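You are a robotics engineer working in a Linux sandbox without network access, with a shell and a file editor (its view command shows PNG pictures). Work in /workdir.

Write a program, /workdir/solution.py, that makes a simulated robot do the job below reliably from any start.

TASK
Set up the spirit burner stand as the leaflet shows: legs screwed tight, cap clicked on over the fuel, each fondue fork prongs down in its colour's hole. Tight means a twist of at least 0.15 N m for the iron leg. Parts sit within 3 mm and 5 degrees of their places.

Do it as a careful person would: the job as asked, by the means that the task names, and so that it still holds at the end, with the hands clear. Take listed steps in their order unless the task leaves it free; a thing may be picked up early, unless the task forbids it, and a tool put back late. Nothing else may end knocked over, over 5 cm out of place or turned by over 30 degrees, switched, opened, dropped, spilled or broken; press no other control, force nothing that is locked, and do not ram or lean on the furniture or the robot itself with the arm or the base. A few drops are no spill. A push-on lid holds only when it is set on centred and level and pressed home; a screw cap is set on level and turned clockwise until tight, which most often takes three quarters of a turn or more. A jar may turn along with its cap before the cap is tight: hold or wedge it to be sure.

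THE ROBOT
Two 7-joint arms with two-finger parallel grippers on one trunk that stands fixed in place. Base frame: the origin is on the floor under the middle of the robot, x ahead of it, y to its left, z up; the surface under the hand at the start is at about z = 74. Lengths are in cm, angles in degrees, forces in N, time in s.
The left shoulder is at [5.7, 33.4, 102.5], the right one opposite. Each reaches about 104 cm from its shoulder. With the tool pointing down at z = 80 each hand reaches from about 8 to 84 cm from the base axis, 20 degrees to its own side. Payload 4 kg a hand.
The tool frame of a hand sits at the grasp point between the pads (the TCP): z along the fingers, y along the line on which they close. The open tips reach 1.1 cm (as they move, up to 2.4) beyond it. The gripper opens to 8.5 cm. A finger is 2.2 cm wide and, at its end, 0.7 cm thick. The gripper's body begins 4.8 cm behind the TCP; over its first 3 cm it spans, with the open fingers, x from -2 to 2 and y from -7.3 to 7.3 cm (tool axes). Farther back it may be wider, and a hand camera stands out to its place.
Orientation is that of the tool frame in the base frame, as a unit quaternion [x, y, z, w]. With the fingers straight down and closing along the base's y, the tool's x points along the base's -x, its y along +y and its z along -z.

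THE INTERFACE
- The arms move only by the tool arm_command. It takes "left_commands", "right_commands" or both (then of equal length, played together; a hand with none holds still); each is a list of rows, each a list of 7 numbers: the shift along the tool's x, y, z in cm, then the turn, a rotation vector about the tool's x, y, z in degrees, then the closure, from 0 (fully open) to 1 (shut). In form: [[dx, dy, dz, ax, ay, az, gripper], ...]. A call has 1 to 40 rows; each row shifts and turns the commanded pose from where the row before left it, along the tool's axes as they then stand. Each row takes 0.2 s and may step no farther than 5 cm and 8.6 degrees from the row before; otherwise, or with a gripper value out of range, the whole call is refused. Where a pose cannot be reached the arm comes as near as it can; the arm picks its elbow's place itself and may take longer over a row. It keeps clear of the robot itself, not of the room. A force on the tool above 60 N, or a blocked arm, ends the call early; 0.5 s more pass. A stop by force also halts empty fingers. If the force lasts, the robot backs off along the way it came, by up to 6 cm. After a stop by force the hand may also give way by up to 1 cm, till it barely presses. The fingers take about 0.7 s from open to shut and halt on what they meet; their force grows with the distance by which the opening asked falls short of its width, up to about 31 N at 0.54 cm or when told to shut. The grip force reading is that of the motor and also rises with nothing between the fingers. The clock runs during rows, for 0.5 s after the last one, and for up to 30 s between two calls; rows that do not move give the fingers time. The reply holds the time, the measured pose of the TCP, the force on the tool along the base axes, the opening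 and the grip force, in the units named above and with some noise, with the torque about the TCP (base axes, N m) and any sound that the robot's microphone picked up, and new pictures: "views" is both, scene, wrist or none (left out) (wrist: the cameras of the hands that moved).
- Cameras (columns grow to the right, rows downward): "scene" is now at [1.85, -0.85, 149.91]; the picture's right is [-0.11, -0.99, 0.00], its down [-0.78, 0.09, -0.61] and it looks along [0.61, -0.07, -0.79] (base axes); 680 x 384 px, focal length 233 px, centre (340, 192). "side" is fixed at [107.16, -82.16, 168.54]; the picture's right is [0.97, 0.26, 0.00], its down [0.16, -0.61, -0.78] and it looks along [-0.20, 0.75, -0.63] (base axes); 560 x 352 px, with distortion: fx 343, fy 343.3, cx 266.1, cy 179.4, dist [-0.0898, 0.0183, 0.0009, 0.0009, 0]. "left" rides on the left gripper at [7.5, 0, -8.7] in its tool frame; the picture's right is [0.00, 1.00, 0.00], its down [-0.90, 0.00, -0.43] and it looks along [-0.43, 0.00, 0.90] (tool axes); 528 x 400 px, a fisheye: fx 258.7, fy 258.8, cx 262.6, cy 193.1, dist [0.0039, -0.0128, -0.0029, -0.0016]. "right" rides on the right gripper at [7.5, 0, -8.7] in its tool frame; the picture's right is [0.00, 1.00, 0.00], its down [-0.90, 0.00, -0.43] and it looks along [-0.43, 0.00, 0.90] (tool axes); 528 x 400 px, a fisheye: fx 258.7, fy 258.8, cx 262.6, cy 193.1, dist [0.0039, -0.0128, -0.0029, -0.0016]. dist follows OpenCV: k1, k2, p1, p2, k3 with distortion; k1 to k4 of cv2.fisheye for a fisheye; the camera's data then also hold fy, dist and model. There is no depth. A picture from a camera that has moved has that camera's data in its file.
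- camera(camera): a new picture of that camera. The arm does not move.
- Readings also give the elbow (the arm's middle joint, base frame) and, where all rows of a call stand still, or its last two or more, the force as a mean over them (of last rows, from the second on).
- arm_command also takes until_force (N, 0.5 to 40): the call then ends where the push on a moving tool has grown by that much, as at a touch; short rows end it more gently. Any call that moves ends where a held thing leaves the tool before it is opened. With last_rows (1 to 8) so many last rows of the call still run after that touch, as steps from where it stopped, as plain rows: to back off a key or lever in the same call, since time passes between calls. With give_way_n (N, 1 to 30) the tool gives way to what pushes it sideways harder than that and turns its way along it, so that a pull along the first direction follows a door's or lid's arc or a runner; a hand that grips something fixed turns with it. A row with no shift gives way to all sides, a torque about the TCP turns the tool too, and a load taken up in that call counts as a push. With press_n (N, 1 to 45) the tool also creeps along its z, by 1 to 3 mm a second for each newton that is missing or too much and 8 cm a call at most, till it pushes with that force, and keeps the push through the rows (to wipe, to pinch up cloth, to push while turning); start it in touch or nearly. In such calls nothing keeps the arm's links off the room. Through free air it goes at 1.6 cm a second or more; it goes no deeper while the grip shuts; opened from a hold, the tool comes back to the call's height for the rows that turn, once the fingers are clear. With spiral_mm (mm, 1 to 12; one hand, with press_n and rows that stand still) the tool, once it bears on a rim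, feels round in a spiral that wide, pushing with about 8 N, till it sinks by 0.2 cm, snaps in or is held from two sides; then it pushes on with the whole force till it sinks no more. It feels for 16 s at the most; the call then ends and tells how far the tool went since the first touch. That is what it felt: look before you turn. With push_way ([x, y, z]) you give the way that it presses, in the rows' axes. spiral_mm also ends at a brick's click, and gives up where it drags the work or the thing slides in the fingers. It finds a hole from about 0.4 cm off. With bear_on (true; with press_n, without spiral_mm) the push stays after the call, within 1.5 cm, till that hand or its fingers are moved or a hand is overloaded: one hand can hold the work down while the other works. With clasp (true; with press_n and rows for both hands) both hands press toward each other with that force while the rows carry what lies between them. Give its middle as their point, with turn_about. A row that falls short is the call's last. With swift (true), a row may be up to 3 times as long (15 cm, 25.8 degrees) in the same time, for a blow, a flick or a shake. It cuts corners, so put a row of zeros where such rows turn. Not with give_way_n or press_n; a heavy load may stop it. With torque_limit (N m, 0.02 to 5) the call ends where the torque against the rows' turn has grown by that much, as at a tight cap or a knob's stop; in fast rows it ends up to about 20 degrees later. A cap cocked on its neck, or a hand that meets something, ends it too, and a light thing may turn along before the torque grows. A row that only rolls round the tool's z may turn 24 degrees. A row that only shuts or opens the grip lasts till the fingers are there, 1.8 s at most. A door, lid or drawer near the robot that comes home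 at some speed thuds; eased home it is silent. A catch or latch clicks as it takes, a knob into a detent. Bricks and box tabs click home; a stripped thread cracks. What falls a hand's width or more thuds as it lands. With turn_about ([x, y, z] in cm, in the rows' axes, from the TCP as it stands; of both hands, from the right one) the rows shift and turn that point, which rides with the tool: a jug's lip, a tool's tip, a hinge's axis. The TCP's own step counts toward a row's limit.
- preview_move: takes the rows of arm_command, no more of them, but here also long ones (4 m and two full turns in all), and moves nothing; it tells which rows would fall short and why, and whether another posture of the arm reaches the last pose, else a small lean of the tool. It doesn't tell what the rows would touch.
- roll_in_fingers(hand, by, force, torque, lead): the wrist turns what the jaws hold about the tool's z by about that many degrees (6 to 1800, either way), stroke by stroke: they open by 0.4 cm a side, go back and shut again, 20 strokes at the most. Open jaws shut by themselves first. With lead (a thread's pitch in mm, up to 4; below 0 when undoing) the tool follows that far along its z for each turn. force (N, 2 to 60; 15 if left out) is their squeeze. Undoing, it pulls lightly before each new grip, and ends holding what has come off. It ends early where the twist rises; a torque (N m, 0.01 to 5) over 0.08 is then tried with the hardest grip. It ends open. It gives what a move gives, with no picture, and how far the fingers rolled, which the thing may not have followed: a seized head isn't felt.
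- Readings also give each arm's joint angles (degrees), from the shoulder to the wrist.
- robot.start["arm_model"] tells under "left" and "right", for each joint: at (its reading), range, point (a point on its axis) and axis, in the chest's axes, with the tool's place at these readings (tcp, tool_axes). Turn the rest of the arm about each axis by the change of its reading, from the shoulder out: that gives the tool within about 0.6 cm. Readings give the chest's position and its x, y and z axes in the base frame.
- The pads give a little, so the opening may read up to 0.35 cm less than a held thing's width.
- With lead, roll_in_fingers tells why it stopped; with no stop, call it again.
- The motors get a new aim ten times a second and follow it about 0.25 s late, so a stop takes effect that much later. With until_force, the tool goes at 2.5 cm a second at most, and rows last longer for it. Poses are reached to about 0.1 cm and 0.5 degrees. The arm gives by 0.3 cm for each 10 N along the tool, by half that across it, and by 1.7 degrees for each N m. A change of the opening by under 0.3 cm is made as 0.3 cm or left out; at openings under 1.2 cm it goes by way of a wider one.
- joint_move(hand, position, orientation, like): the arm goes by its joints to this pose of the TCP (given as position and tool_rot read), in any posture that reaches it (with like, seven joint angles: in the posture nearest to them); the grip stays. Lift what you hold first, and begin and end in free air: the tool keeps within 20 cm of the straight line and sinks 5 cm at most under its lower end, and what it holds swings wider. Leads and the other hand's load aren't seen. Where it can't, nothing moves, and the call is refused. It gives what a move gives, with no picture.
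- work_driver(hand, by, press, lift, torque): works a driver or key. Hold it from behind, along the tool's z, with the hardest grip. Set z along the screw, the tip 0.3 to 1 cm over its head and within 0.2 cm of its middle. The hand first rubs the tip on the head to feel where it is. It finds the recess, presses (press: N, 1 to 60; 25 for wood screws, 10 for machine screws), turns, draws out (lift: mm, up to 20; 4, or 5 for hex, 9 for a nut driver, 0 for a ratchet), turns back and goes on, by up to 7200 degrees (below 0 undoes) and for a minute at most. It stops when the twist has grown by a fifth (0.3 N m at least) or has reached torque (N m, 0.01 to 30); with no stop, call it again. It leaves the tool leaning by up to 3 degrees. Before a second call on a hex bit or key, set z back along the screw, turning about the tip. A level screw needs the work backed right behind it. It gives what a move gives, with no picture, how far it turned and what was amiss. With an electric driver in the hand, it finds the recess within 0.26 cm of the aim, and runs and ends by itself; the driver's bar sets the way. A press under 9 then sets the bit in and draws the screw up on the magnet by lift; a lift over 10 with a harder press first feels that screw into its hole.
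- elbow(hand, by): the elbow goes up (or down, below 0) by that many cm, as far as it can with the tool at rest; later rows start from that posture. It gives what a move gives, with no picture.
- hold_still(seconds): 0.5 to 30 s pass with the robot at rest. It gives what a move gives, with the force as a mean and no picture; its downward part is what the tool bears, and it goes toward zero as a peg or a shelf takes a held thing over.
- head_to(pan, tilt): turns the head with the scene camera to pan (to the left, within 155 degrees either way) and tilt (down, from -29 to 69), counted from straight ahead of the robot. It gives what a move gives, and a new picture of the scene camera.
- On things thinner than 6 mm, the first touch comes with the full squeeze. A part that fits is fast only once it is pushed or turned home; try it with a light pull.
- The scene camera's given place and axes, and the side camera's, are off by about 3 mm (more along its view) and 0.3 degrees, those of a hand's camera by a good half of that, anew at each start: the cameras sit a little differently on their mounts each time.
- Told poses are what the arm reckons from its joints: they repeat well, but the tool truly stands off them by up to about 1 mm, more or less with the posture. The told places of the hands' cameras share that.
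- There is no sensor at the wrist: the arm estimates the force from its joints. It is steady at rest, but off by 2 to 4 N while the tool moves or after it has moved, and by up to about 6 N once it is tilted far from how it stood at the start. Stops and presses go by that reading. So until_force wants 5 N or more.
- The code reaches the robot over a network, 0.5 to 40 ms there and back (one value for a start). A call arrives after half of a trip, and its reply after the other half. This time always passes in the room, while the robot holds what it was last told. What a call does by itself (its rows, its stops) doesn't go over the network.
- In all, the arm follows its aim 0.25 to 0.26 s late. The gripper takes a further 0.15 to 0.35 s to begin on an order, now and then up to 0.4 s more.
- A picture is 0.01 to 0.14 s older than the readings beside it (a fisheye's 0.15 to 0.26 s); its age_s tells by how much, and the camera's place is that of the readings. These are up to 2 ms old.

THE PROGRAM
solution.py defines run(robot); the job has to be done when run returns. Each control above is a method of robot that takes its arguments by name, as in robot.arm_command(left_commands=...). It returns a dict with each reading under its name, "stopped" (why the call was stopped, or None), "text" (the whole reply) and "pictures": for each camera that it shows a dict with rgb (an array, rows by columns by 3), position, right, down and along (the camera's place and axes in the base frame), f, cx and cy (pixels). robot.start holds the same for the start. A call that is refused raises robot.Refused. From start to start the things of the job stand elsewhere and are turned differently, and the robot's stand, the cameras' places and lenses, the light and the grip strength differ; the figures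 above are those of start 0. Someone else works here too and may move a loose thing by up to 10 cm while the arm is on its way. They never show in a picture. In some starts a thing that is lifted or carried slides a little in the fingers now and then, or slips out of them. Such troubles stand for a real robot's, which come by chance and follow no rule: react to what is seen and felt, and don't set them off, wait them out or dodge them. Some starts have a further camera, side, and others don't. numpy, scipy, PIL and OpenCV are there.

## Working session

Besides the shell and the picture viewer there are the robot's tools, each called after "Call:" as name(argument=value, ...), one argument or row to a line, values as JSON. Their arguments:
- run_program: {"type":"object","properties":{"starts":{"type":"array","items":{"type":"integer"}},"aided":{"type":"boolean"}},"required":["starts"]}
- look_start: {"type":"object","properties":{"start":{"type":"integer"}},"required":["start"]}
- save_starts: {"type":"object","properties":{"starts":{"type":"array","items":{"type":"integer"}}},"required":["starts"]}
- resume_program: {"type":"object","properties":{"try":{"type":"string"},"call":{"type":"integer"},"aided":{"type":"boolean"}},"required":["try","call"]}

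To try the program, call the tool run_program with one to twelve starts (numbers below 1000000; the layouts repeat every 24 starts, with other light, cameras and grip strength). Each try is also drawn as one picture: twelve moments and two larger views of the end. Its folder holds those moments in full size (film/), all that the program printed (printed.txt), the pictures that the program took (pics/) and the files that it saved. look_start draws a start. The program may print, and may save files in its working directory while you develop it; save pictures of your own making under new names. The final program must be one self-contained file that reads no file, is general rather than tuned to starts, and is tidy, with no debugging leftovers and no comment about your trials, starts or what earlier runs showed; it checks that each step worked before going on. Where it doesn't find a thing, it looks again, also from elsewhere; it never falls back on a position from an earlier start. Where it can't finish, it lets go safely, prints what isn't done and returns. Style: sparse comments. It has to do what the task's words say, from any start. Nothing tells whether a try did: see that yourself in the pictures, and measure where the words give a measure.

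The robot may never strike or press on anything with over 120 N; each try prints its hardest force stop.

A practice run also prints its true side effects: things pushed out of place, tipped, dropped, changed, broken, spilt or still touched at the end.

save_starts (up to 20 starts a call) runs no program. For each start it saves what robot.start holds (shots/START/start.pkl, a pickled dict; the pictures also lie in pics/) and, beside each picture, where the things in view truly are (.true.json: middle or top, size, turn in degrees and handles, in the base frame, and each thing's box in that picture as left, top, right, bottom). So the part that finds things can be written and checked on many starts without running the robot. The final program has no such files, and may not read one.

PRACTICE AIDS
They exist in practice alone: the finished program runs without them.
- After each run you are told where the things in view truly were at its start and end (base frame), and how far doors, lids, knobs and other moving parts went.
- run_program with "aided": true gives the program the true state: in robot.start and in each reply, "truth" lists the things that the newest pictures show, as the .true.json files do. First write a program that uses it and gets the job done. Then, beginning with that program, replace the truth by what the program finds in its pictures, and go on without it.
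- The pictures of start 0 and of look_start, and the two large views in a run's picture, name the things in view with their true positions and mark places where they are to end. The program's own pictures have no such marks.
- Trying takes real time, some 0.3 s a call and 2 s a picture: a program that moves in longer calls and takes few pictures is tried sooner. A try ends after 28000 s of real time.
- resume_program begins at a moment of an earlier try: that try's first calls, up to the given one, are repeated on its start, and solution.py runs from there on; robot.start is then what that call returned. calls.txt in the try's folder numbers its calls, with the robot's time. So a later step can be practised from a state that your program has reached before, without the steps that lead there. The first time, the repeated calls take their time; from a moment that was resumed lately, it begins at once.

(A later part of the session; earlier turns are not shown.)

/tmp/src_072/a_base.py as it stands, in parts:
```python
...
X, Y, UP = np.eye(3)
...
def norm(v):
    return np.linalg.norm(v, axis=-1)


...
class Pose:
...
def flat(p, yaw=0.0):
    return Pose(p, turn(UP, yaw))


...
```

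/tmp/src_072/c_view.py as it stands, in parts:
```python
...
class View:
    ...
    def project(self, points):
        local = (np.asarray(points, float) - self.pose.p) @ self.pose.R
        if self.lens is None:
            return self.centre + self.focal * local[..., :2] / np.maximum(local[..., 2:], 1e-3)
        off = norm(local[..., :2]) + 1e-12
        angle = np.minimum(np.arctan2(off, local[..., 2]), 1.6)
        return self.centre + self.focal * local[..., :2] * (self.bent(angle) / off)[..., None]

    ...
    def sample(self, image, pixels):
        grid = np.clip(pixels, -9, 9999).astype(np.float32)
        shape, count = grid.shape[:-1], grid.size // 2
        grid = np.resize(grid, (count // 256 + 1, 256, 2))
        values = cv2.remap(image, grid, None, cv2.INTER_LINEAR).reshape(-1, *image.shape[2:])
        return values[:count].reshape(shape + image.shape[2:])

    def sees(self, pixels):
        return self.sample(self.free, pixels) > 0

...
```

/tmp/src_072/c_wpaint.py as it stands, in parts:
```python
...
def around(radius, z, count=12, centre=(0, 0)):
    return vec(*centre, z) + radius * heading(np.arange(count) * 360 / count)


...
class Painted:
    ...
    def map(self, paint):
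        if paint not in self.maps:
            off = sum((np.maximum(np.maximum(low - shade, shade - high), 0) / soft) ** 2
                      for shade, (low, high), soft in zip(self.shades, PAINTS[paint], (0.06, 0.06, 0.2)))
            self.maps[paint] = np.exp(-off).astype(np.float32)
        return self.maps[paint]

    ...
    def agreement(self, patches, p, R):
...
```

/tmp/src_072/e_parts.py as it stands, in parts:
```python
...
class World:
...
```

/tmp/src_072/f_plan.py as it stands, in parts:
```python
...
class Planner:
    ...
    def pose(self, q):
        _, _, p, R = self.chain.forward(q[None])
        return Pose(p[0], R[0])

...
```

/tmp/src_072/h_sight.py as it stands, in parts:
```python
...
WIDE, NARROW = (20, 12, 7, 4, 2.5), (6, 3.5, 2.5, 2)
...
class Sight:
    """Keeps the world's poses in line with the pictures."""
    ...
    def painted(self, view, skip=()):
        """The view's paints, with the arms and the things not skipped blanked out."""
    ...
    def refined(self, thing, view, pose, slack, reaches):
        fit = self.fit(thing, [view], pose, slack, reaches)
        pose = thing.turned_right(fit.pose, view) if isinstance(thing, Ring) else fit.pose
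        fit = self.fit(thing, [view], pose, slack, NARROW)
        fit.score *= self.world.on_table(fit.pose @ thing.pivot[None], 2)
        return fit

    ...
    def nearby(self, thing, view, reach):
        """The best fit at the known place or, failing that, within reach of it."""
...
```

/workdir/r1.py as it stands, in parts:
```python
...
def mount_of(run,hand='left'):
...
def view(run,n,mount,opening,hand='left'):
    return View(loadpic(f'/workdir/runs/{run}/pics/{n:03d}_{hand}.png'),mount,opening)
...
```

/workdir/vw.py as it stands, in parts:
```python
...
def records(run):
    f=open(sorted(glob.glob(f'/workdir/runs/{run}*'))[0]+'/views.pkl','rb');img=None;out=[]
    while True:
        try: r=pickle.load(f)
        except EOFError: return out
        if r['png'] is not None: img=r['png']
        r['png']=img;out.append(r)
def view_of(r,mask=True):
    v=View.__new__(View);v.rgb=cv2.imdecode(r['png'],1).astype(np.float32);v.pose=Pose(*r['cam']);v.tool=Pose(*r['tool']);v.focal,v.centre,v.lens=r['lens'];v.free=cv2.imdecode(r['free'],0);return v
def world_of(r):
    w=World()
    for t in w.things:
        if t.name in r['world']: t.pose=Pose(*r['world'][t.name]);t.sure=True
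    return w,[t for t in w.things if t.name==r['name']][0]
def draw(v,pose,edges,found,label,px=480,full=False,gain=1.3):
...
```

View /workdir/v/a.png

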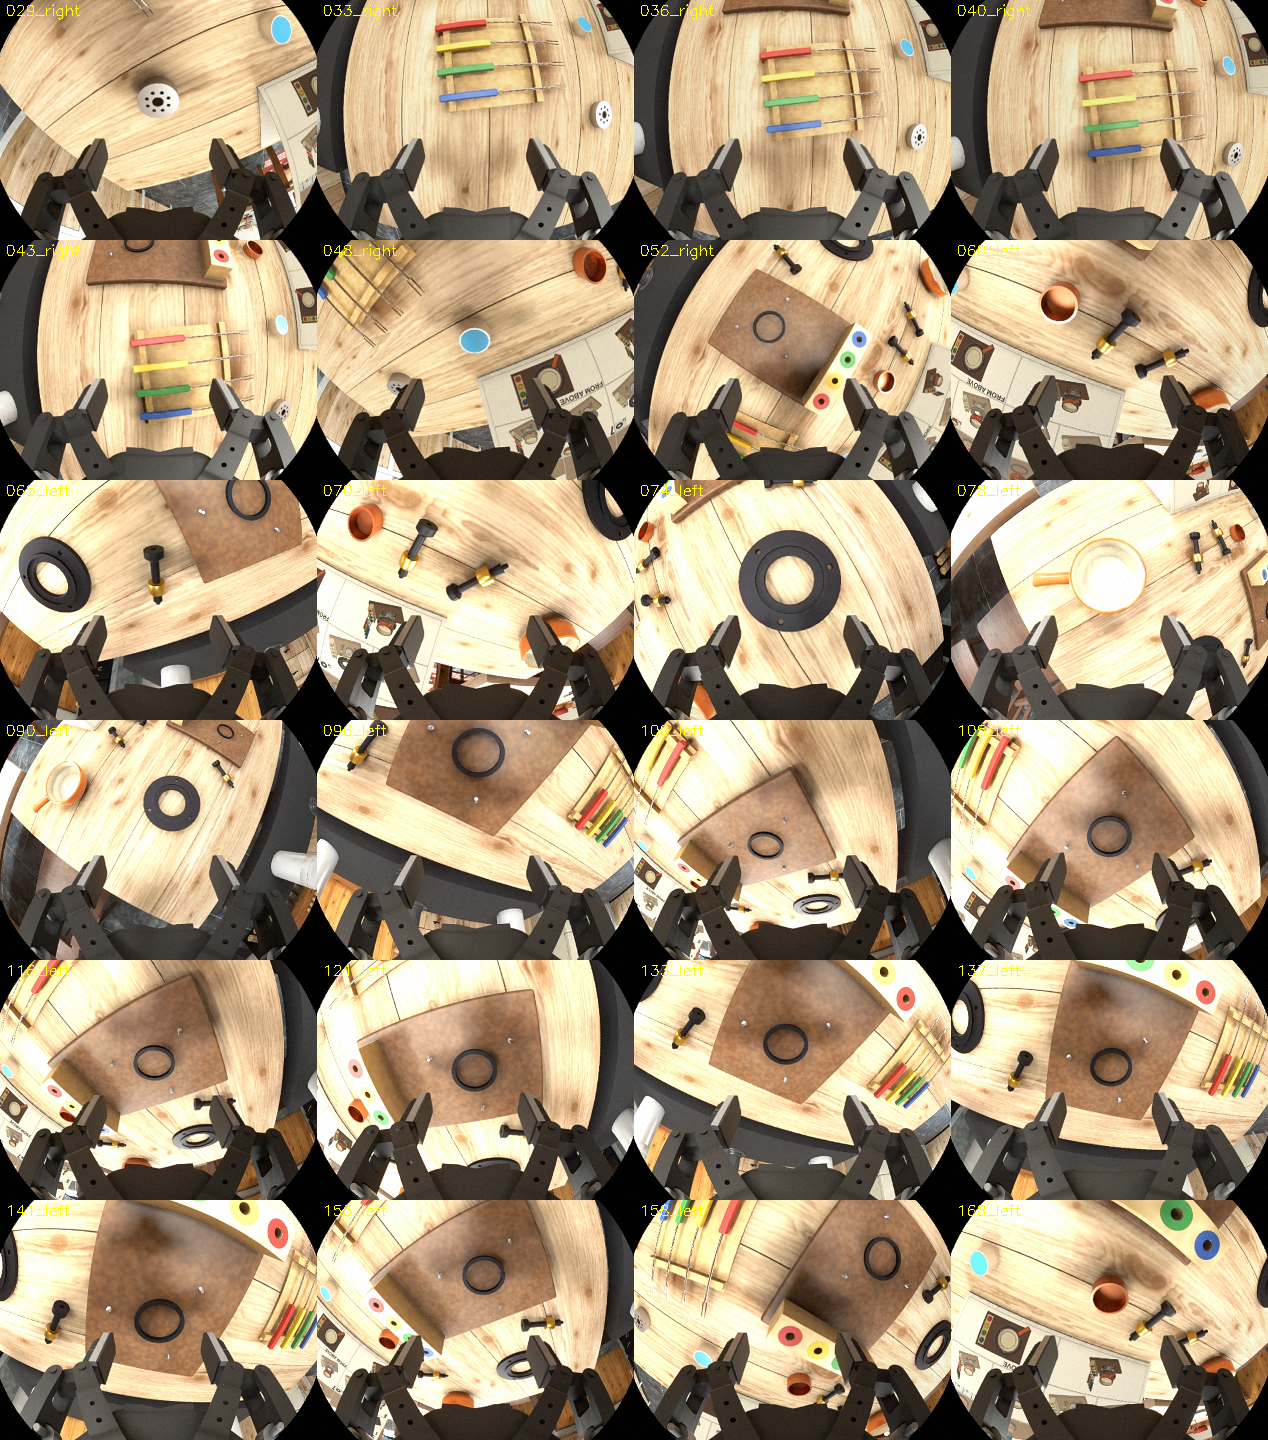

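```bash
cd /workdir && sed -n 1,300p src/h_sight.py | sed -n '/^class Sight/,$p' | head -230; sed -n 195,275p src/e_parts.py
```

```text
class Sight:
    """Keeps the world's poses in line with the pictures."""

    def __init__(self, world, arms=()):
        self.world, self.arms = world, arms

    def painted(self, view, skip=()):
        """The view's paints, with the arms and the things not skipped blanked out."""
        view = copy.copy(view)
        view.free = view.free.copy()
        for arm in self.arms:
            if view.tool is None or norm(arm.pose.p - view.tool.p) > 5:
                for *centre, radius in arm.spheres():
                    if (centre - view.pose.p) @ view.pose.z > radius + 3:
                        view.hide(centre + radius * BALL, 1)
        for thing in self.world.known(skip):
            self.blank(view, thing)
        points = lattice(np.arange(28, 92, 1.5), np.arange(-57, 58, 1.5), [TABLE])
        points = points[self.world.room(points[:, None], 0.0, [self.world.leaflet]) > 1]
        pixels = view.project(points)
        near = view.sees(pixels) & (norm(points - view.pose.p) < 1.6 * (view.pose.p[2] - TABLE))
        colours = view.sample(view.rgb, pixels)[near]
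        return Painted(view, np.median(colours if len(colours) > 20 else view.rgb[view.free > 0], 0))

    def blank(self, view, thing):
        world = self.world
        opaque = {world.board: [Board.block], world.leaflet: [Leaflet.sheet, Leaflet.foot], world.rest: []}
        for solid in opaque.get(thing, thing.solids):
            points = thing.pose @ solid.skin()
            points = points[unit(points - view.pose.p) @ view.pose.z > 0.25]
            if len(points) > 2:
                view.hide(points, 0)

    def matches(self, thing, painted, low, high, count, least):
        view, found = painted.view, [match for look in thing.looks for match in painted.search(look, low, high, count)]
        poses = [level for score, pose in sorted(found, key=lambda match: -match[0]) if score > least
                 for level in self.levels(thing, thing.turned_right(pose, view), view.pose.p)]
        twins = [other for other in self.world.known([thing]) if type(other) is type(thing) is Leg]
        return [pose for pose in poses if not any(leg.is_at(pose) for leg in twins)]

    def levels(self, thing, pose, eye):
        """A pose found as if on the table, raised along the line of sight where it may lie on something."""
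        for base in (self.world.board, self.world.rest):
            if base.pose is not None and isinstance(thing, Part):
                plate = base.solids[0]
                raised = at_level(thing, pose, eye, (pose @ thing.pivot)[2] + 2 * plate.half[2])
                local = (base.pose @ plate.frame).inverse()
                overlap = [(plate.half - np.abs(local @ level @ thing.skin))[:, :2].min(1).max()
                           for level in (pose, raised)]
                if max(overlap) > 0:
                    return [raised] if min(overlap) > 2 else [pose, raised]
        return [pose]

    def find_table(self, view):
        """Bounds the table top by the stretch in which most is wood, along x and along y."""
        world, painted = self.world, self.painted(view)
        xs, ys = (np.arange(world.low[i], world.high[i]) for i in (0, 1))
        wood = view.sample(painted.map("wood"), view.project(lattice(xs, ys, [TABLE]))).reshape(len(ys), len(xs))
        shares = wood[np.abs(ys) < 45].mean(0), wood[:, np.abs(xs - 60) < 30].mean(1)
        for i, (places, share) in enumerate(zip((xs, ys), shares)):
            total = np.cumsum(share - 0.3)
            last = np.argmax(total - np.minimum.accumulate(total))
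            world.low[i], world.high[i] = places[np.argmin(total[:last + 1])], places[last]

    def leaflet_in(self, view):
        """How plainly the leaflet shows, by its paints and its edges together, and where."""
        world, leaflet = self.world, self.world.leaflet
        painted = self.painted(view, world.things)

        def rated(start):
            fit = self.fit(leaflet, [view], start, leaflet.slack, WIDE[1:])
            paints = max(painted.agreement(look.patches, fit.pose.p[None], fit.pose.R[None])[0]
                         for look in leaflet.looks)
            return fit.score * paints, flat(at_height(fit.pose.p, TABLE), fit.pose.yaw)

        found = [rated(leaflet.pose)] if leaflet.pose else []
        if not found or found[0][0] < PLAIN:
            found += [rated(pose) for look in leaflet.looks
                      for _, pose in painted.search(look, world.low, world.high + 5 * X[:2], 6)]
        return max(found, key=lambda pair: pair[0])

    def survey(self, view, wanted=None, least=0.55):
        """Looks for the loose things in a wide view; those that are not where they were become unsure."""
        world = self.world
        order = [world.board, world.pot, world.ring, world.rest, *world.forks,
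                 world.cup, world.cap, world.tin, *world.legs]
        loose = [thing for thing in order if thing.home is None and thing in (wanted or order)]
        painted = self.painted(view, loose)
        for thing in sorted(loose, key=lambda thing: not thing.sure):
            if thing.pose is not None and painted.near(thing.look_for(thing.pose), thing.pose) > 0.42:
                self.blank(painted.view, thing)
                continue
            high = np.minimum(world.high - 2, [100, 90])
            poses = [pose for pose in self.matches(thing, painted, world.low + 2, high, 4, least)
                     if not any(thing.alike(pose, other) for other in thing.refuted)]
            if thing.sure or isinstance(thing, Broad) and thing.upset and thing.pose is not None:
                thing.sure, thing.hints = False, poses[:2]
            elif poses:
                world.put(thing, poses[0])
                self.blank(painted.view, thing)

    def fit(self, thing, views, pose, slack, reaches, frame=None, skip=()):
        return Fit(views, thing.outline, pose, slack, reaches, frame or Pose(pose @ thing.pivot),
                   lambda points, eye: self.world.in_sight(points, eye, [thing, *skip]),
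                   0.7 if isinstance(thing, Fork) and not slack[2] else 0.2)

    def refined(self, thing, view, pose, slack, reaches):
        fit = self.fit(thing, [view], pose, slack, reaches)
        pose = thing.turned_right(fit.pose, view) if isinstance(thing, Ring) else fit.pose
        fit = self.fit(thing, [view], pose, slack, NARROW)
        fit.score *= self.world.on_table(fit.pose @ thing.pivot[None], 2)
        return fit

    def gap(self, part, pose):
        return self.world.room((pose @ part.skin)[None], 0.0, [part])[0]

    def askew(self, part, view, pose):
        """Poses in which a part may lie aslant on something beside this one."""
        if self.gap(part, pose) > 1.5:
            return []
        point = pose @ part.pivot
        ray = (view.pose.p - point) / (view.pose.p - point)[2]
        return [pose.about(point, turn(heading(way), tilt)) + ray * rise
                for way, tilt in ((0, 0), *((way, 14) for way in range(0, 360, 60))) for rise in (-1, 0, 1)]

    def tumbled(self, leg, view, reach):
        """Poses in which a leg may lean on something, going by the brass and iron that show."""
        painted = self.painted(view, [leg, *(part for part in self.world.parts if isinstance(part, (Round, Ring)))])
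        look, middle, eye, found = Leg.looks[0], leg.centre[:2], view.pose.p, []
        for _, spot in painted.search(Leg.glint, middle - reach, middle + reach):
            ray = unit(spot.p - eye)
            level = unit(np.cross(ray, UP + 0.01))
            sides = np.array([turn(ray, degrees) @ level for degrees in range(0, 360, 6)])
            for slope, height in itertools.product(heading(np.arange(-60, 61, 12)), TABLE + np.arange(1.5, 9)):
                axes = slope[0] * np.cross(ray, sides) + slope[1] * ray
                R = np.stack([np.cross(sides, axes), sides, axes], -1)
                feet = eye + ray * (height - eye[2]) / ray[2] - Leg.collar * axes
                score = painted.agreement(look.keys + look.patches, feet, R)
                found.append((score.max(), Pose(feet[np.argmax(score)], R[np.argmax(score)])))
        return [pose for score, pose in sorted(found, key=lambda match: -match[0])[:20] if score > 0.4]

    def lying_on(self, part, view, best, guess, reach):
        """The fit of a part that rests aslant on something, if that is plainly better than the best level one."""
        places = [best.pose] if best.score > 0.5 else [guess] if part.is_at(guess) else [guess, part.pose]
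        starts = [start for place in places for start in self.askew(part, view, place)]
        starts += self.tumbled(part, view, reach) if isinstance(part, Leg) else []
        fits = [self.refined(part, view, pose, part.slack + ASLANT, WIDE[1:]) for pose in starts]
        fits = [fit for fit in fits if fit.score > 0.65 and fit.matched > 1.2 * best.matched
                and (fit.pose @ part.skin)[:, 2].min() > TABLE - 0.4]
        return max(fits, key=lambda fit: fit.matched, default=best)

    def flattened(self, part, view, best):
        """The level fit in place of a slanting one, unless it is plainly worse."""
        pose, eye = part.levelled(part.nearest(best.pose)), view.pose.p
        if between(pose.z, best.pose.z) < 0.5:
            return best
        best = self.refined(part, view, part.nearest(best.pose), part.slack, NARROW)
        pose = at_level(part, pose, eye, (part.look_for(pose).stance @ part.pivot)[2])
        level = best_of([self.refined(part, view, start, part.slack, WIDE[1:])
                         for start in self.levels(part, pose, eye)])
        return level if level.matched > 0.86 * best.matched else best

    def traced(self, part, painted, poses, slack):
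        """The best fit of a round part within 2.4 cm of any of the poses, sought by its edges."""
        view, steps, found = painted.view, np.arange(-2.4, 2.5, 0.3), []
        shifts = lattice(steps, steps, [0])
        for pose in poses:
            edges = moved(part.outline(pose.inverse() @ view.pose.p)[::3], pose)
            merits = (view.contrast(edges, shifts) - 0.4).sum(1)
            found.append((merits.max(), pose + shifts[np.argmax(merits)]))
        starts = [pose for _, pose in sorted(found, key=lambda match: -match[0])[:16]]
        starts += [pose.about(pose @ part.middle, turn(UP, 180)) for pose in starts if abs(pose.z[2]) < 0.1]
        fits = [self.refined(part, view, pose, slack, WIDE[2:]) for pose in starts]
        return max(fits, key=lambda fit: (part.fills(fit.pose, painted), fit.merit))

    def overturned(self, part, view, reach):
        """The best fit of a round part in any level stance or, if that is poor, leaning on something."""
        painted, tiles = self.painted(view, [part]), np.arange(2.5 - reach, reach, 5)
        poses = [flat(spot, yaw) @ (look.stance + -look.pivot * [1, 1, 0])
                 for look in part.looks for spot in part.centre * [1, 1, 0] + lattice(tiles, tiles, [0])
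                 for yaw in (range(0, 360, 15) if abs(look.stance.z[2]) < 0.7 else [0])]
        poses = [level for pose in poses for level in self.levels(part, pose, view.pose.p)]
        best = self.traced(part, painted, poses, part.slack)
        if best.score < 0.8 and part.upset:
            other = self.traced(part, painted, part.propped(best.pose @ part.middle), part.slack + ASLANT)
            best = other if other.merit > best.merit + 15 else best
        return best

    def fallen(self, part, view, reach):
        """The best fit of a broad part at any slant, up to the stand's top; it must rest on something."""
        painted, steps = self.painted(view, self.world.things), np.arange(-reach, reach, 1.3)
        spots = part.centre * [1, 1, 0] + lattice(steps, steps, np.arange(TABLE, STAND_TOP + 2, 2))
        found = []
        for R in part.slants:
            p = spots[spots[:, 2] + (part.skin @ R[2]).min() > TABLE - 1]
            score = painted.agreement(part.traits, p, np.broadcast_to(R, (len(p), 3, 3)))
            found.append((score.max(), Pose(p[np.argmax(score)], R) @ flat([0, 0, 0], part.pose.yaw)))
        starts = [pose for _, pose in sorted(found, key=lambda match: -match[0])[:20]]
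        fits = [self.refined(part, view, pose, part.slack + 2 * ASLANT, WIDE) for pose in starts]
        for fit in fits:
            fit.score *= (fit.pose @ part.skin)[:, 2].min() < TABLE + 1 or self.gap(part, fit.pose) < 2
        return max(fits, key=lambda fit: fit.merit)

    def by_handle(self, pot, view, pose, slack):
        """The fit with the handle where its paint shows or, if it does not, where it was."""
        yaw = pot.handle_in(pose, self.painted(view, self.world.things))
        if yaw is None:
            return self.refined(pot, view, pose @ flat([0, 0, 0], (pose.inverse() @ pot.pose).yaw), slack, NARROW)
        # The gleam along the handle passes for an edge.
        fits = [self.refined(pot, view, pose @ flat([0, 0, 0], yaw + off), slack, NARROW) for off in (0, 4, -4)]
        return max(fits, key=lambda fit: fit.merit + 6 * (fit is fits[0]))

    def bedded(self, fork, view, best):
        """A fork may lie on a rest that has been overlooked or, once it has fallen, with its shaft on an edge."""
        def lying_at(height, slant):
            pose = at_level(fork, fork.levelled(best.pose), view.pose.p, TABLE + height)
            pose = pose.about(pose @ fork.pivot, turn(unit(np.cross(UP, pose.z)), slant))
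            return self.refined(fork, view, pose, fork.slack + ASLANT / 4 * bool(slant), WIDE[1:])

        if (best.pose @ fork.pivot)[2] < TABLE + 1:
            best = max(best, lying_at(2.1, 0), key=lambda fit: fit.score + 0.06 * (fit is best))
        raised = (best.pose @ fork.pivot)[2] > TABLE + 1.5
        if fork.has_fallen and raised and best.score < 0.75 and self.gap(fork, best.pose) < 1.5:
            fits = [lying_at(1.2, slant) for slant in (3, 6, 9)]
            best = max(best, *fits, key=lambda fit: fit.score - 0.05 * (fit is best))
        return best

    def leaning(self, fork, view):
        """The best fit of a fork that leans on the rim of its hole."""
        rim = Pose(self.world.board.pose @ Board.holes[fork.colour])
    def fills(self, pose, painted):
        """Whether it is upright or its paint shows within its outline."""
        pixels = painted.view.project(pose @ (0.3 * self.middle + 0.7 * self.skin))
        seen = painted.view.sees(pixels)
        return pose.z[2] > 0.7 or painted.shown(self.paint, pixels) @ seen > 0.4 * seen.sum()

    def propped(self, point):
        """Slanting poses in which it touches the table under a point."""
        turns = [turn(UP, yaw) @ turn(Y, tilt)
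                 for tilt in (20, 35, 50, 65, 115, 130, 145, 160) for yaw in range(0, 360, 20)]
        return [Pose(at_height(point - R @ self.middle, TABLE - (self.skin @ R[2]).min()), R) for R in turns]

    def dropped(self):
        self.sure, self.upset, self.pose = False, True, flat(at_height(self.centre, TABLE))
        self.hints = [self.pose]

    def laid(self, spot):
        if self.pose.z[2] > 0.7:
            return self.stood(spot)
        rolls = range(0, 360, 30) if self.pose.z[2] < -0.7 else [0]
        return [lying(spot + self.width / 2 * UP, yaw) @ flat([0, 0, 0], roll)
                for yaw in range(0, 360, 30) for roll in rolls]

    def holds(self, pose, fine):
        """On its side it can also be moved by its faces."""
        if fine or abs(pose.z[2]) > 0.7:
            return super().holds(pose, fine)
        pose = self.levelled(pose)
        middle, yaw = pose @ self.middle, bearing(pose.z)
        grasps = [(pinch(middle, yaw + side, tilt, self.height, middle[2] - 1.2), 1 + abs(tilt) / 30)
                  for tilt in range(-45, 46, 15) for side in (90, -90)]
        return [*super().holds(pose, fine), Hold(pose, self.height, self.height + 2.2, grasps)]

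    def grasps(self, pose, fine):
        if pose.z[2] < -0.7:
            return [(pinch(pose.p, pose.yaw + yaw, tilt, self.width, pose.p[2] - self.height + 0.3), 0)
                    for yaw in range(0, 360, 30) for tilt in (45, -45)]
        if pose.z[2] < 0.7:
            return lying_grasps(pose @ (1.7 * UP), bearing(pose.z), self.width, 1.4, fine)
        tilts = (0, 12, -12) if fine else (0, 12, -12, 24, -24, 36, -36, 45, -45)
        floor = pose.p[2] + (self.grip_floor if fine else 0.3)
        return [(pinch(pose.p, yaw, tilt, self.width, floor), abs(tilt) / (8 if fine else 30))
                for yaw in range(0, 360, 15) for tilt in tilts]


class Cup(Round):
    solids, paint, tones = (drum(2.5, 0, 2.35),), "copper", (REDDISH, BRIGHT, DARK)
    width, gape, grip_floor, pivot = 4.9, 7.2, 0.95, 2 * UP
    upright = Look([patch("copper", np.r_[around(2, 2.4), around(1, 2.4, 6)]), patch("ground", around(4.3, 1.2, 16))])

    def marks(self, eye):
        return [circle(2.16, 2.35, self.tones, count=48)] if eye[2] > 0 else []

    def fills(self, pose, painted):
        """The empty seat has much the same outline."""
        copper = painted.agreement(self.upright.keys[:1], pose.p[None], pose.R[None])[0]
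        return copper > 0.22 if pose.z[2] > 0.7 else super().fills(pose, painted)


class Tin(Round):
    solids, paint, tones = (drum(2.05, 0, 2.8),), "steel", (BLUISH, BRIGHT, DARK)
    width, gape, grip_floor, pivot = 4.1, 6.4, 1.5, 2.8 * UP
    upright = Look([patch("gel", np.r_[around(1.4, 2.8), around(0.6, 2.8, 4)]), patch("ground", around(4, 2, 16))])
    gel = circle(1.85, 2.8, BLUISH, count=84)

    def marks(self, eye):
        return [self.gel] if eye[2] > 0 else []

    def outline(self, eye):
        """Its wall mirrors the table, so the gel alone serves where it shows well."""
        return self.gel if eye[2] - self.height > 0.6 * norm(eye[:2]) else super().outline(eye)


class Cap(Round):
    solids, paint, tones = (drum(2.85, 0, 2.2),), "steel", (BLUISH, BRIGHT, DARK)
    width, gape, pivot = 5.7, 7.8, 2.2 * UP
    upright = Look([patch("grey", around(2.3, 2.2, 16)), patch("hole", around(0.25, 2.2, 3)),
                    patch("ground", around(4.4, 1.4, 16))])

    def marks(self, eye):
        if eye[2] < 0:
```

```bash
cd /workdir && sed -n '/def leaning/,$p' src/h_sight.py; sed -n 1,75p src/c_wpaint.py; cat > r12.py <<'EOF'
from r1 import *
run='073_start272';m,f,k=mount_of(run);print(k,f.score)
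w=World();s=Sight(w)
w.leaflet.pose=flat([100,0,74],180)
w.board.pose=flat([45.5,4.8,74],-2)
for n in (96,100,105,116,121,133,137,141,153):
    v=view(run,n,m,8.5)
    b=s.fit(w.board,[v],w.board.pose,w.board.slack,WIDE)
    w.cup.pose=flat([43,3,76]);w.cup.sure=False
    fit=s.nearby(w.cup,v,13);p=s.painted(v,[w.cup])
    print(n,round(b.score,2),'cup',round(fit.score,2),fit.count,fit.pose.p,'copper',p.agreement(w.cup.upright.keys[:1],fit.pose.p[None],fit.pose.R[None]))
EOF
python r12.py
```

```text
    def leaning(self, fork, view):
        """The best fit of a fork that leans on the rim of its hole."""
        rim = Pose(self.world.board.pose @ Board.holes[fork.colour])
        upright = Pose(rim.p - 5 * UP, align(fork.pose.z, UP) @ fork.pose.R)
        starts = [upright.about(rim.p, turn(np.cross(UP, way), 4)) + 0.25 * way
                  for way in heading(np.arange(0, 360, 45))]
        return best_of([self.fit(fork, [view], start, [0.08, 0.08, 0.05, 3, 3, 8], WIDE[1:], rim) for start in starts])

    def nearby(self, thing, view, reach):
        """The best fit at the known place or, failing that, within reach of it."""
        aloft = isinstance(thing, Broad) and thing.upset and thing.pose.p[2] > TABLE + 2.5
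        slack = thing.slack + ASLANT / 2 * (aloft or between(thing.pose.z, thing.levelled(thing.pose).z) > 2)
        best = self.refined(thing, view, thing.pose, slack, NARROW if thing.sure else WIDE)
        starts = [thing.pose]
        if best.score < (0.7 if thing.sure else 0.9) and reach and not (thing.upset and isinstance(thing, Round)):
            middle, painted = (thing.pose @ thing.pivot)[:2], self.painted(view, [thing])
            starts = self.matches(thing, painted, middle - reach, middle + reach, 1, 0.3)[:4] or starts
            best = best_of([best, *(self.refined(thing, view, pose, thing.slack, WIDE) for pose in starts)])
        if (best.score < 0.7 or thing.upset) and reach and isinstance(thing, Round):
            other = self.overturned(thing, view, 5 if thing.sure and best.score > 0.7 else reach)
            best = other if other.merit > best.merit + 15 * thing.sure else best
        if (best.score < 0.7 or thing.upset and not thing.sure) and reach and isinstance(thing, Broad):
            other = self.fallen(thing, view, reach)
            best = other if other.merit > best.merit + 15 else best
        if isinstance(thing, Fork) and not thing.sure:
            best = self.refined(thing, view, thing.turned_right(best.pose, view), slack, WIDE[2:])
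        if best.score < 0.8 and reach and isinstance(thing, Leg) and best.pose.z[2] < 0.7:
            best = best_of([best, self.refined(thing, view, thing.spun(best.pose), thing.slack, WIDE[1:])])
        if best.score < 0.5 and not thing.sure:
            best = best_of([best, *(self.refined(thing, view, thing.pose + shift, thing.slack, WIDE[1:])
                                    for shift in 1.2 * heading(np.arange(0, 360, 60)))])
        if isinstance(thing, Pot):
            best = self.by_handle(thing, view, best.pose, slack)
        if not reach or not isinstance(thing, Part):
            return best
        if best.score < 0.7 or isinstance(thing, Leg) and self.gap(thing, best.pose) < -0.5:
            best = self.lying_on(thing, view, best, starts[0], reach)
        best = self.flattened(thing, view, best)
        return self.bedded(thing, view, best) if isinstance(thing, Fork) else best

    def locate(self, thing, view, reach=13):
        """Finds a thing near its known place in a hand's view; tells whether it did."""
        world, stands = self.world, isinstance(thing, Fork) and thing.stands
        fit = self.leaning(thing, view) if stands else self.nearby(thing, view, reach)
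        fitted = [leg for leg in world.legs if leg.home and leg is not thing and isinstance(thing, Leg)]
        if thing.upset and reach and (fit.score < 0.6 or not thing.fills(fit.pose, self.painted(view, [thing]))):
            return False
        on_trust = thing.sure and reach
        if thing is world.pot and not thing.has_handle(fit.pose, self.painted(view, world.things), on_trust):
            return False
        if fit.score < 0.5 or fit.count < 45 or any(leg.is_at(fit.pose) for leg in fitted):
            return False
        world.put(thing, thing.nearest(fit.pose))
        thing.sure = True
        return True


# Ranges of log(red / green), log(blue / green) and log brightness, all relative to the table top.
PAINTS = {
    "wood": ((-0.07, 0.07), (-0.07, 0.05), (-0.5, 0.3)),
    "ground": ((-0.08, 0.2), (-0.2, 0.06), (-0.65, 0.3)),
    "cork": ((0.07, 0.22), (-0.11, 0.05), (-0.9, -0.28)),
    "pine": ((-0.03, 0.09), (-0.24, -0.12), (-0.5, 0.15)),
    "copper": ((0.28, 1.3), (-0.9, -0.08), (-2.4, -0.2)),
    "gel": ((-1.2, -0.35), (0.18, 0.48), (-0.7, 0.3)),
    "grey": ((-0.22, -0.04), (0.1, 0.3), (-0.75, 0.4)),
    "steel": ((-0.6, -0.04), (0.08, 0.4), (-1.6, 0.9)),
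    "card": ((-0.2, 0.1), (-0.06, 0.22), (-1.2, 0.5)),
    "iron": ((-0.25, 0.2), (-0.3, 0.35), (-3.5, -0.85)),
    "hole": ((-0.3, 0.3), (-0.3, 0.35), (-3.5, -0.6)),
    "brass": ((-0.06, 0.3), (-1.3, -0.27), (-1.4, 0.15)),
    "orange": ((0.2, 0.6), (-0.8, -0.18), (-0.9, 0.15)),
    "cream": ((-0.14, -0.03), (-0.03, 0.1), (-0.5, 0.35)),
    "red": ((0.38, 1.2), (-0.12, 0.2), (-1.3, 0.0)),
    "yellow": ((-0.15, 0.15), (-1.4, -0.35), (-0.8, 0.25)),
    "green": ((-0.9, -0.28), (-0.6, -0.12), (-1.3, 0.05)),
    "blue": ((-0.55, -0.15), (0.4, 0.85), (-1.2, 0.05)),
}


def patch(paint, points, normals=(0, 0, 0)):
    """Points of one paint; with normals they count only where they face the eye."""
    points = np.array(points, float).reshape(-1, 3)
    return paint, points, np.broadcast_to(np.array(normals, float), points.shape)


def rim(points, inward, depth=2):
    """Pairs of points astride the edge of some card, which differs from what lies beside it."""
    return patch("rim", np.r_[points + depth * inward, points - 2 * inward])


def around(radius, z, count=12, centre=(0, 0)):
    return vec(*centre, z) + radius * heading(np.arange(count) * 360 / count)


def lattice(xs, ys, zs):
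    return np.stack(np.meshgrid(xs, ys, zs), -1).reshape(-1, 3).astype(float)


class Painted:
    """A view as maps of how well each pixel matches each paint."""

    def __init__(self, view, table_colour):
        self.view, self.maps = view, {}
        logs = np.log((view.rgb + 10) / (table_colour + 10)).astype(np.float32)
        self.shades = (logs[..., 0] - logs[..., 1], logs[..., 2] - logs[..., 1], logs.mean(2))

    def map(self, paint):
        if paint not in self.maps:
            off = sum((np.maximum(np.maximum(low - shade, shade - high), 0) / soft) ** 2
                      for shade, (low, high), soft in zip(self.shades, PAINTS[paint], (0.06, 0.06, 0.2)))
            self.maps[paint] = np.exp(-off).astype(np.float32)
        return self.maps[paint]

    def shown(self, paint, pixels):
        if paint != "rim":
            return self.view.sample(self.map(paint), pixels)
        if paint not in self.maps:
            red, blue, light = self.shades
            unprinted = cv2.morphologyEx(np.dstack([light, self.map("card")]), cv2.MORPH_CLOSE, np.ones((5, 5)))
            self.maps[paint] = cv2.blur(np.dstack([cv2.medianBlur(blue - red, 5), unprinted]), (2, 2))
        inside, outside = np.split(self.view.sample(self.maps[paint], pixels), 2, 1)
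        step = (inside - outside)[..., 0] / 0.14 + np.abs(inside - outside)[..., 1] / 0.4
        return np.tile(np.clip(step, 0, 1) * inside[..., 2], 2)

    def match(self, patches, stance, spots):
        """How well the patches agree with the picture at each spot: rows of x, y and yaw."""
        R = Rotation.from_rotvec(spots[:, 2:] * UP, degrees=True).as_matrix() @ stance.R
        p = np.c_[spots[:, :2], 0 * spots[:, 0]] + stance.p[2] * UP
        p += Rotation.from_rotvec(spots[:, 2:] * UP, degrees=True).apply(stance.p * [1, 1, 0])
8 0.875
96 0.91 cup 0.33 122 [41.923  3.923 76.   ] copper [0.54]
100 0.88 cup 0.51 147 [43.67   3.022 76.   ] copper [0.036]
105 0.85 cup 0.53 144 [44.636  3.742 76.   ] copper [0.022]
116 0.84 cup 0.66 146 [44.68   3.398 76.   ] copper [0.003]
121 0.9 cup 0.61 138 [45.217  3.809 76.   ] copper [0.321]
133 0.9 cup 0.7 143 [47.118  5.587 77.468] copper [0.335]
137 0.91 cup 0.52 40 [32.319 13.131 74.   ] copper [0.31]
141 0.87 cup 0.59 41 [34.103 12.886 76.   ] copper [0.313]
153 0.91 cup 0.51 144 [45.095  3.46  76.   ] copper [0.009]
```

```bash
cd /workdir && cat vw.py | head -30; ls -d runs/*/views.pkl | awk -F/ '{print substr($2,1,3)}' | uniq -c | tr '\n' ' '; sed -n 75,100p src/c_wpaint.py; grep -n "fills" src/*.py
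```

```text
from lib import *
def records(run):
    f=open(sorted(glob.glob(f'/workdir/runs/{run}*'))[0]+'/views.pkl','rb');img=None;out=[]
    while True:
        try: r=pickle.load(f)
        except EOFError: return out
        if r['png'] is not None: img=r['png']
        r['png']=img;out.append(r)
def view_of(r,mask=True):
    v=View.__new__(View);v.rgb=cv2.imdecode(r['png'],1).astype(np.float32);v.pose=Pose(*r['cam']);v.tool=Pose(*r['tool']);v.focal,v.centre,v.lens=r['lens'];v.free=cv2.imdecode(r['free'],0);return v
def world_of(r):
    w=World()
    for t in w.things:
        if t.name in r['world']: t.pose=Pose(*r['world'][t.name]);t.sure=True
    return w,[t for t in w.things if t.name==r['name']][0]
def draw(v,pose,edges,found,label,px=480,full=False,gain=1.3):
    E=pose@edges[:,:3];found=np.zeros(len(E),bool) if found is None or len(found)!=len(E) else found
    P=v.project(E) if len(E) else np.array([[264,200.]]);c=(P.min(0)+P.max(0))/2;r=int(np.ptp(P,axis=0).max()/2*1.15+14)
    if full or r>170: c,r=(264,264),264
    S=max(1,round(px/2/r));im=show(v,[],S,gain)
    cs,_=cv2.findContours(cv2.resize(v.free,None,fx=S,fy=S,interpolation=cv2.INTER_NEAREST),cv2.RETR_LIST,cv2.CHAIN_APPROX_NONE);cv2.drawContours(im,cs,-1,(255,120,0),1)
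    for u,k in zip(P,found): x,y=np.round((u+.5)*S-1).astype(int);cv2.rectangle(im,(x,y),(x+1,y+1),(0,255,0) if k else (0,0,255),-1)
    im=np.pad(im,((300*S,)*2,(300*S,)*2,(0,0)));x,y=((np.array(c)-r+300)*S).astype(int);im=cv2.resize(im[y:y+2*r*S,x:x+2*r*S],(px,px),interpolation=cv2.INTER_AREA)
    cv2.putText(im,label,(4,16),0,.5,(0,255,255),1);return im
if __name__=='__main__':
    R=records(sys.argv[1]);ims=[]
    for a in sys.argv[2:]:
        full=a.endswith('f');n,_,name=a.rstrip('f').partition(':')
        rs=[r for r in R if r['n']==int(n) and name in r['name']]
        r=rs[-1] if name else rs[0]
      1 055      12 056      12 059      12 060       1 061       1 062      12 063       8 065       6 066       8 068       1 069       1 072         p += Rotation.from_rotvec(spots[:, 2:] * UP, degrees=True).apply(stance.p * [1, 1, 0])
        return self.agreement(patches, p, R)

    def agreement(self, patches, p, R):
        doubt = np.zeros(len(p))
        for paint, points, normals in patches:
            points = p[:, None] + points @ R.transpose(0, 2, 1)
            faces = ((self.view.pose.p - points) * (normals @ R.transpose(0, 2, 1))).sum(-1) >= 0
            pixels = self.view.project(points)
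            seen = faces & self.view.sees(pixels)
            hits = (self.shown(paint, pixels) * seen).sum(1)
            doubt += (faces.sum(1) + 0.1) / (hits + 0.35 * (faces & ~seen).sum(1) + 0.01)
        return len(patches) / doubt

    def near(self, look, pose):
        """The best match within 2 cm of a pose."""
        point = (pose @ look.stance.inverse() @ look.pivot) * [1, 1, 0]
        steps = np.linspace(-2, 2, 11)
        spots = point + lattice(steps, steps, [-8, -4, 0, 4, 8])
        return self.match(look.keys + look.patches, pose + -point, spots).max()

    def search(self, look, low, high, count=1):
        """The best matches within the corners low and high, as pairs of a score and a pose."""
        stance = Pose(-look.pivot * [1, 1, 0]) @ look.stance
        step = max(look.step, np.sqrt(np.prod(high - low) / 30000))
        spots = lattice(np.arange(low[0], high[0], step), np.arange(low[1], high[1], step), [0])
src/e_parts.py:164:    def fills(self, pose, painted):
src/e_parts.py:195:    def fills(self, pose, painted):
src/e_parts.py:248:    def fills(self, pose, painted):
src/e_parts.py:251:        return copper > 0.22 if pose.z[2] > 0.7 else super().fills(pose, painted)
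src/h_sight.py:192:        return max(fits, key=lambda fit: (part.fills(fit.pose, painted), fit.merit))
src/h_sight.py:291:        if thing.upset and reach and (fit.score < 0.6 or not thing.fills(fit.pose, self.painted(view, [thing]))):
```

```bash
cd /workdir && cat > t121.py <<'EOF'
from vw import *
from r1 import mount_of, view as pview
def measures(v,s,cup,pose):
    p=s.painted(v,[cup])
    inner=pose@np.r_[around(2.2,2.35,24),around(1.6,2.35,16),around(0.8,2.35,8)];outer=pose@around(4.2,0,24)
    out=[]
    for P in (inner,outer):
        px=v.project(P);ok=p.view.sees(px)
        out.append(v.sample(p.shades[0],px)[ok])
    cop=p.agreement(cup.upright.keys[:1],pose.p[None],pose.R[None])[0]
    if min(map(len,out))<4: return cop,np.nan,np.nan
    return cop,np.median(out[0])-np.median(out[1]),np.percentile(out[0],70)-np.median(out[1])
real=[];fake=[];t0=time.process_time()
for d in sorted(glob.glob('runs/*/views.pkl')):
    run=d.split('/')[1];R=records(run);nb=0
    for r in R:
        if r['kind']!='locate': continue
        if r['name']=='burner cup' and r['score']>0.5 and r['pose'][1][2,2]>0.9:
            w,cup=world_of(r);s=Sight(w);v=view_of(r);pose=Pose(*r['pose'])
            if w.leaflet.pose is None: w.leaflet.pose=flat([200,0,74])
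            real.append((*measures(v,s,cup,pose),pose.p[2],r['score'],run,r['n']))
        if r['name']=='board' and r['score']>0.5 and nb<2:
            w,b=world_of(r);s=Sight(w);v=view_of(r);B=Pose(*r['pose']);nb+=1
            if w.cup.pose is not None and norm((w.cup.pose.p-B.p)[:2])<5: continue
            if w.leaflet.pose is None: w.leaflet.pose=flat([200,0,74])
            fit=s.refined(w.cup,v,B@flat(2*UP),w.cup.slack,WIDE)
            fake.append((*measures(v,s,w.cup,fit.pose),norm((fit.pose.p-B.p)[:2]),fit.score,run,r['n']))
run='073_start272';m,f,k=mount_of(run);w=World();s=Sight(w);w.leaflet.pose=flat([100,0,74],180);w.board.pose=flat([45.5,4.8,74],-2)
for n in (96,100,105,116,121,133,153):
    v=pview(run,n,m,8.5);w.cup.pose=flat([43,3,76]);w.cup.sure=False;fit=s.nearby(w.cup,v,13)
    print('272 false',n,np.round(measures(v,s,w.cup,fit.pose),2))
for n in (60,70,168):
    v=pview(run,n,m,8.5);w.cup.pose=flat([72.5,7.6,74]);w.cup.sure=False;fit=s.nearby(w.cup,v,13)
    print('272 real',n,round(fit.score,2),fit.pose.p,np.round(measures(v,s,w.cup,fit.pose),2))
for name,L in (('real',real),('fake',fake)):
    A=np.array([x[:5] for x in L]);print(name,len(A))
    for j,lab in enumerate(('copper','med','p70','z/off','score')): print('  ',lab,np.nanpercentile(A[:,j],[0,1,5,25,50,75,95,99,100]),np.isnan(A[:,j]).sum())
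print(sorted([(round(x[2],2),round(x[1],2),round(x[0],2),round(x[3],1),x[5],x[6]) for x in real if x[2]==x[2]])[:8])
print(time.process_time()-t0)
EOF
python t121.py 2>&1 | sed 's/np.float[0-9]*//g'
```

```text
272 false 96 [0.54 0.02 0.03]
272 false 100 [0.04 0.01 0.02]
272 false 105 [0.02 0.02 0.04]
272 false 116 [ 0.   -0.    0.02]
272 false 121 [0.32 0.02 0.04]
272 false 133 [ 0.34 -0.12 -0.  ]
272 false 153 [ 0.01 -0.01  0.01]
272 real 60 0.84 [72.456  7.581 74.   ] [0.73 0.14 0.44]
272 real 70 0.95 [72.438  7.579 74.   ] [0.94 0.6  0.63]
272 real 168 0.9 [72.485  7.563 74.   ] [0.95 0.37 0.66]
real 403
   copper [0.258 0.431 0.634 0.897 0.982 0.995 0.995 0.995 0.995] 0
   med [-0.12  -0.027  0.171  0.406  0.495  0.576  0.634  0.665  0.687] 0
   p70 [-0.041  0.182  0.376  0.535  0.623  0.675  0.762  0.945  1.097] 0
   z/off [74. 74. 74. 74. 74. 74. 76. 76. 76.] 0
   score [0.503 0.61  0.807 0.895 0.93  0.951 0.983 1.    1.   ] 0
fake 81
   copper [0.001 0.001 0.001 0.001 0.001 0.001 0.186 0.468 0.648] 0
   med [-0.042 -0.042 -0.038 -0.031 -0.025 -0.019  0.043  0.108  0.123] 0
   p70 [-0.033 -0.03  -0.026 -0.017 -0.009  0.002  0.102  0.132  0.16 ] 0
   z/off [0.133 0.34  0.425 0.519 0.558 0.598 1.115 1.202 1.206] 0
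   score [0.342 0.383 0.454 0.481 0.504 0.527 0.561 0.574 0.578] 0
[((-0.04), (-0.12), (0.28), (74.0), '056_start203', 78), ((0.01), (-0.05), (0.43), (74.0), '056_start203', 106), ((0.02), (0.01), (0.26), (76.0), '060_start194', 106), ((0.04), (-0.03), (0.52), (74.0), '060_start203', 120), ((0.18), (0.0), (0.38), (74.0), '066_start1151', 106), ((0.24), (0.16), (0.55), (74.3), '065_start1146', 318), ((0.26), (-0.03), (0.68), (74.0), '060_start203', 92), ((0.28), (-0.03), (0.5), (74.0), '056_start203', 81)]
25.512650265999998
```

```bash
cd /workdir && cat >> t121.py <<'EOF'
print(sorted([(round(float(x[2]),2),round(float(x[4]),2),x[5],x[6]) for x in real if x[3]>75.5])[:8])
print(sorted([(round(float(x[2]),2),x[5],x[6]) for x in fake])[-5:])
ims=[]
for x in sorted(real,key=lambda x:x[2])[:8]+sorted([x for x in real if x[3]>75.5],key=lambda x:x[2])[1:5]:
    r=[r for r in records(x[5]) if r['n']==x[6] and r['name']=='burner cup'][-1]
    ims.append(draw(view_of(r),Pose(*r['pose']),r['edges'],None,f"{x[5][4:]} {x[6]} {x[2]:.2f} s{x[4]:.2f}",300))
cv2.imwrite('v/a.png',np.vstack([np.hstack(ims[i:i+4]) for i in (0,4,8)]))
EOF
python t121.py 2>&1 | tail -2
```

```text
[(0.02, 0.5, '060_start194', 106), (0.35, 0.96, '060_start209', 107), (0.37, 0.95, '056_start209', 107), (0.42, 0.9, '068_start1169', 108), (0.43, 0.97, '060_start190', 115), (0.46, 0.96, '056_start200', 128), (0.46, 0.96, '066_start1150', 111), (0.47, 0.95, '063_start1128', 165)]
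[(0.1, '063_start1128', 110), (0.12, '063_start1133', 156), (0.12, '068_start1157', 143), (0.13, '056_start204', 73), (0.16, '063_start1135', 108)]
```

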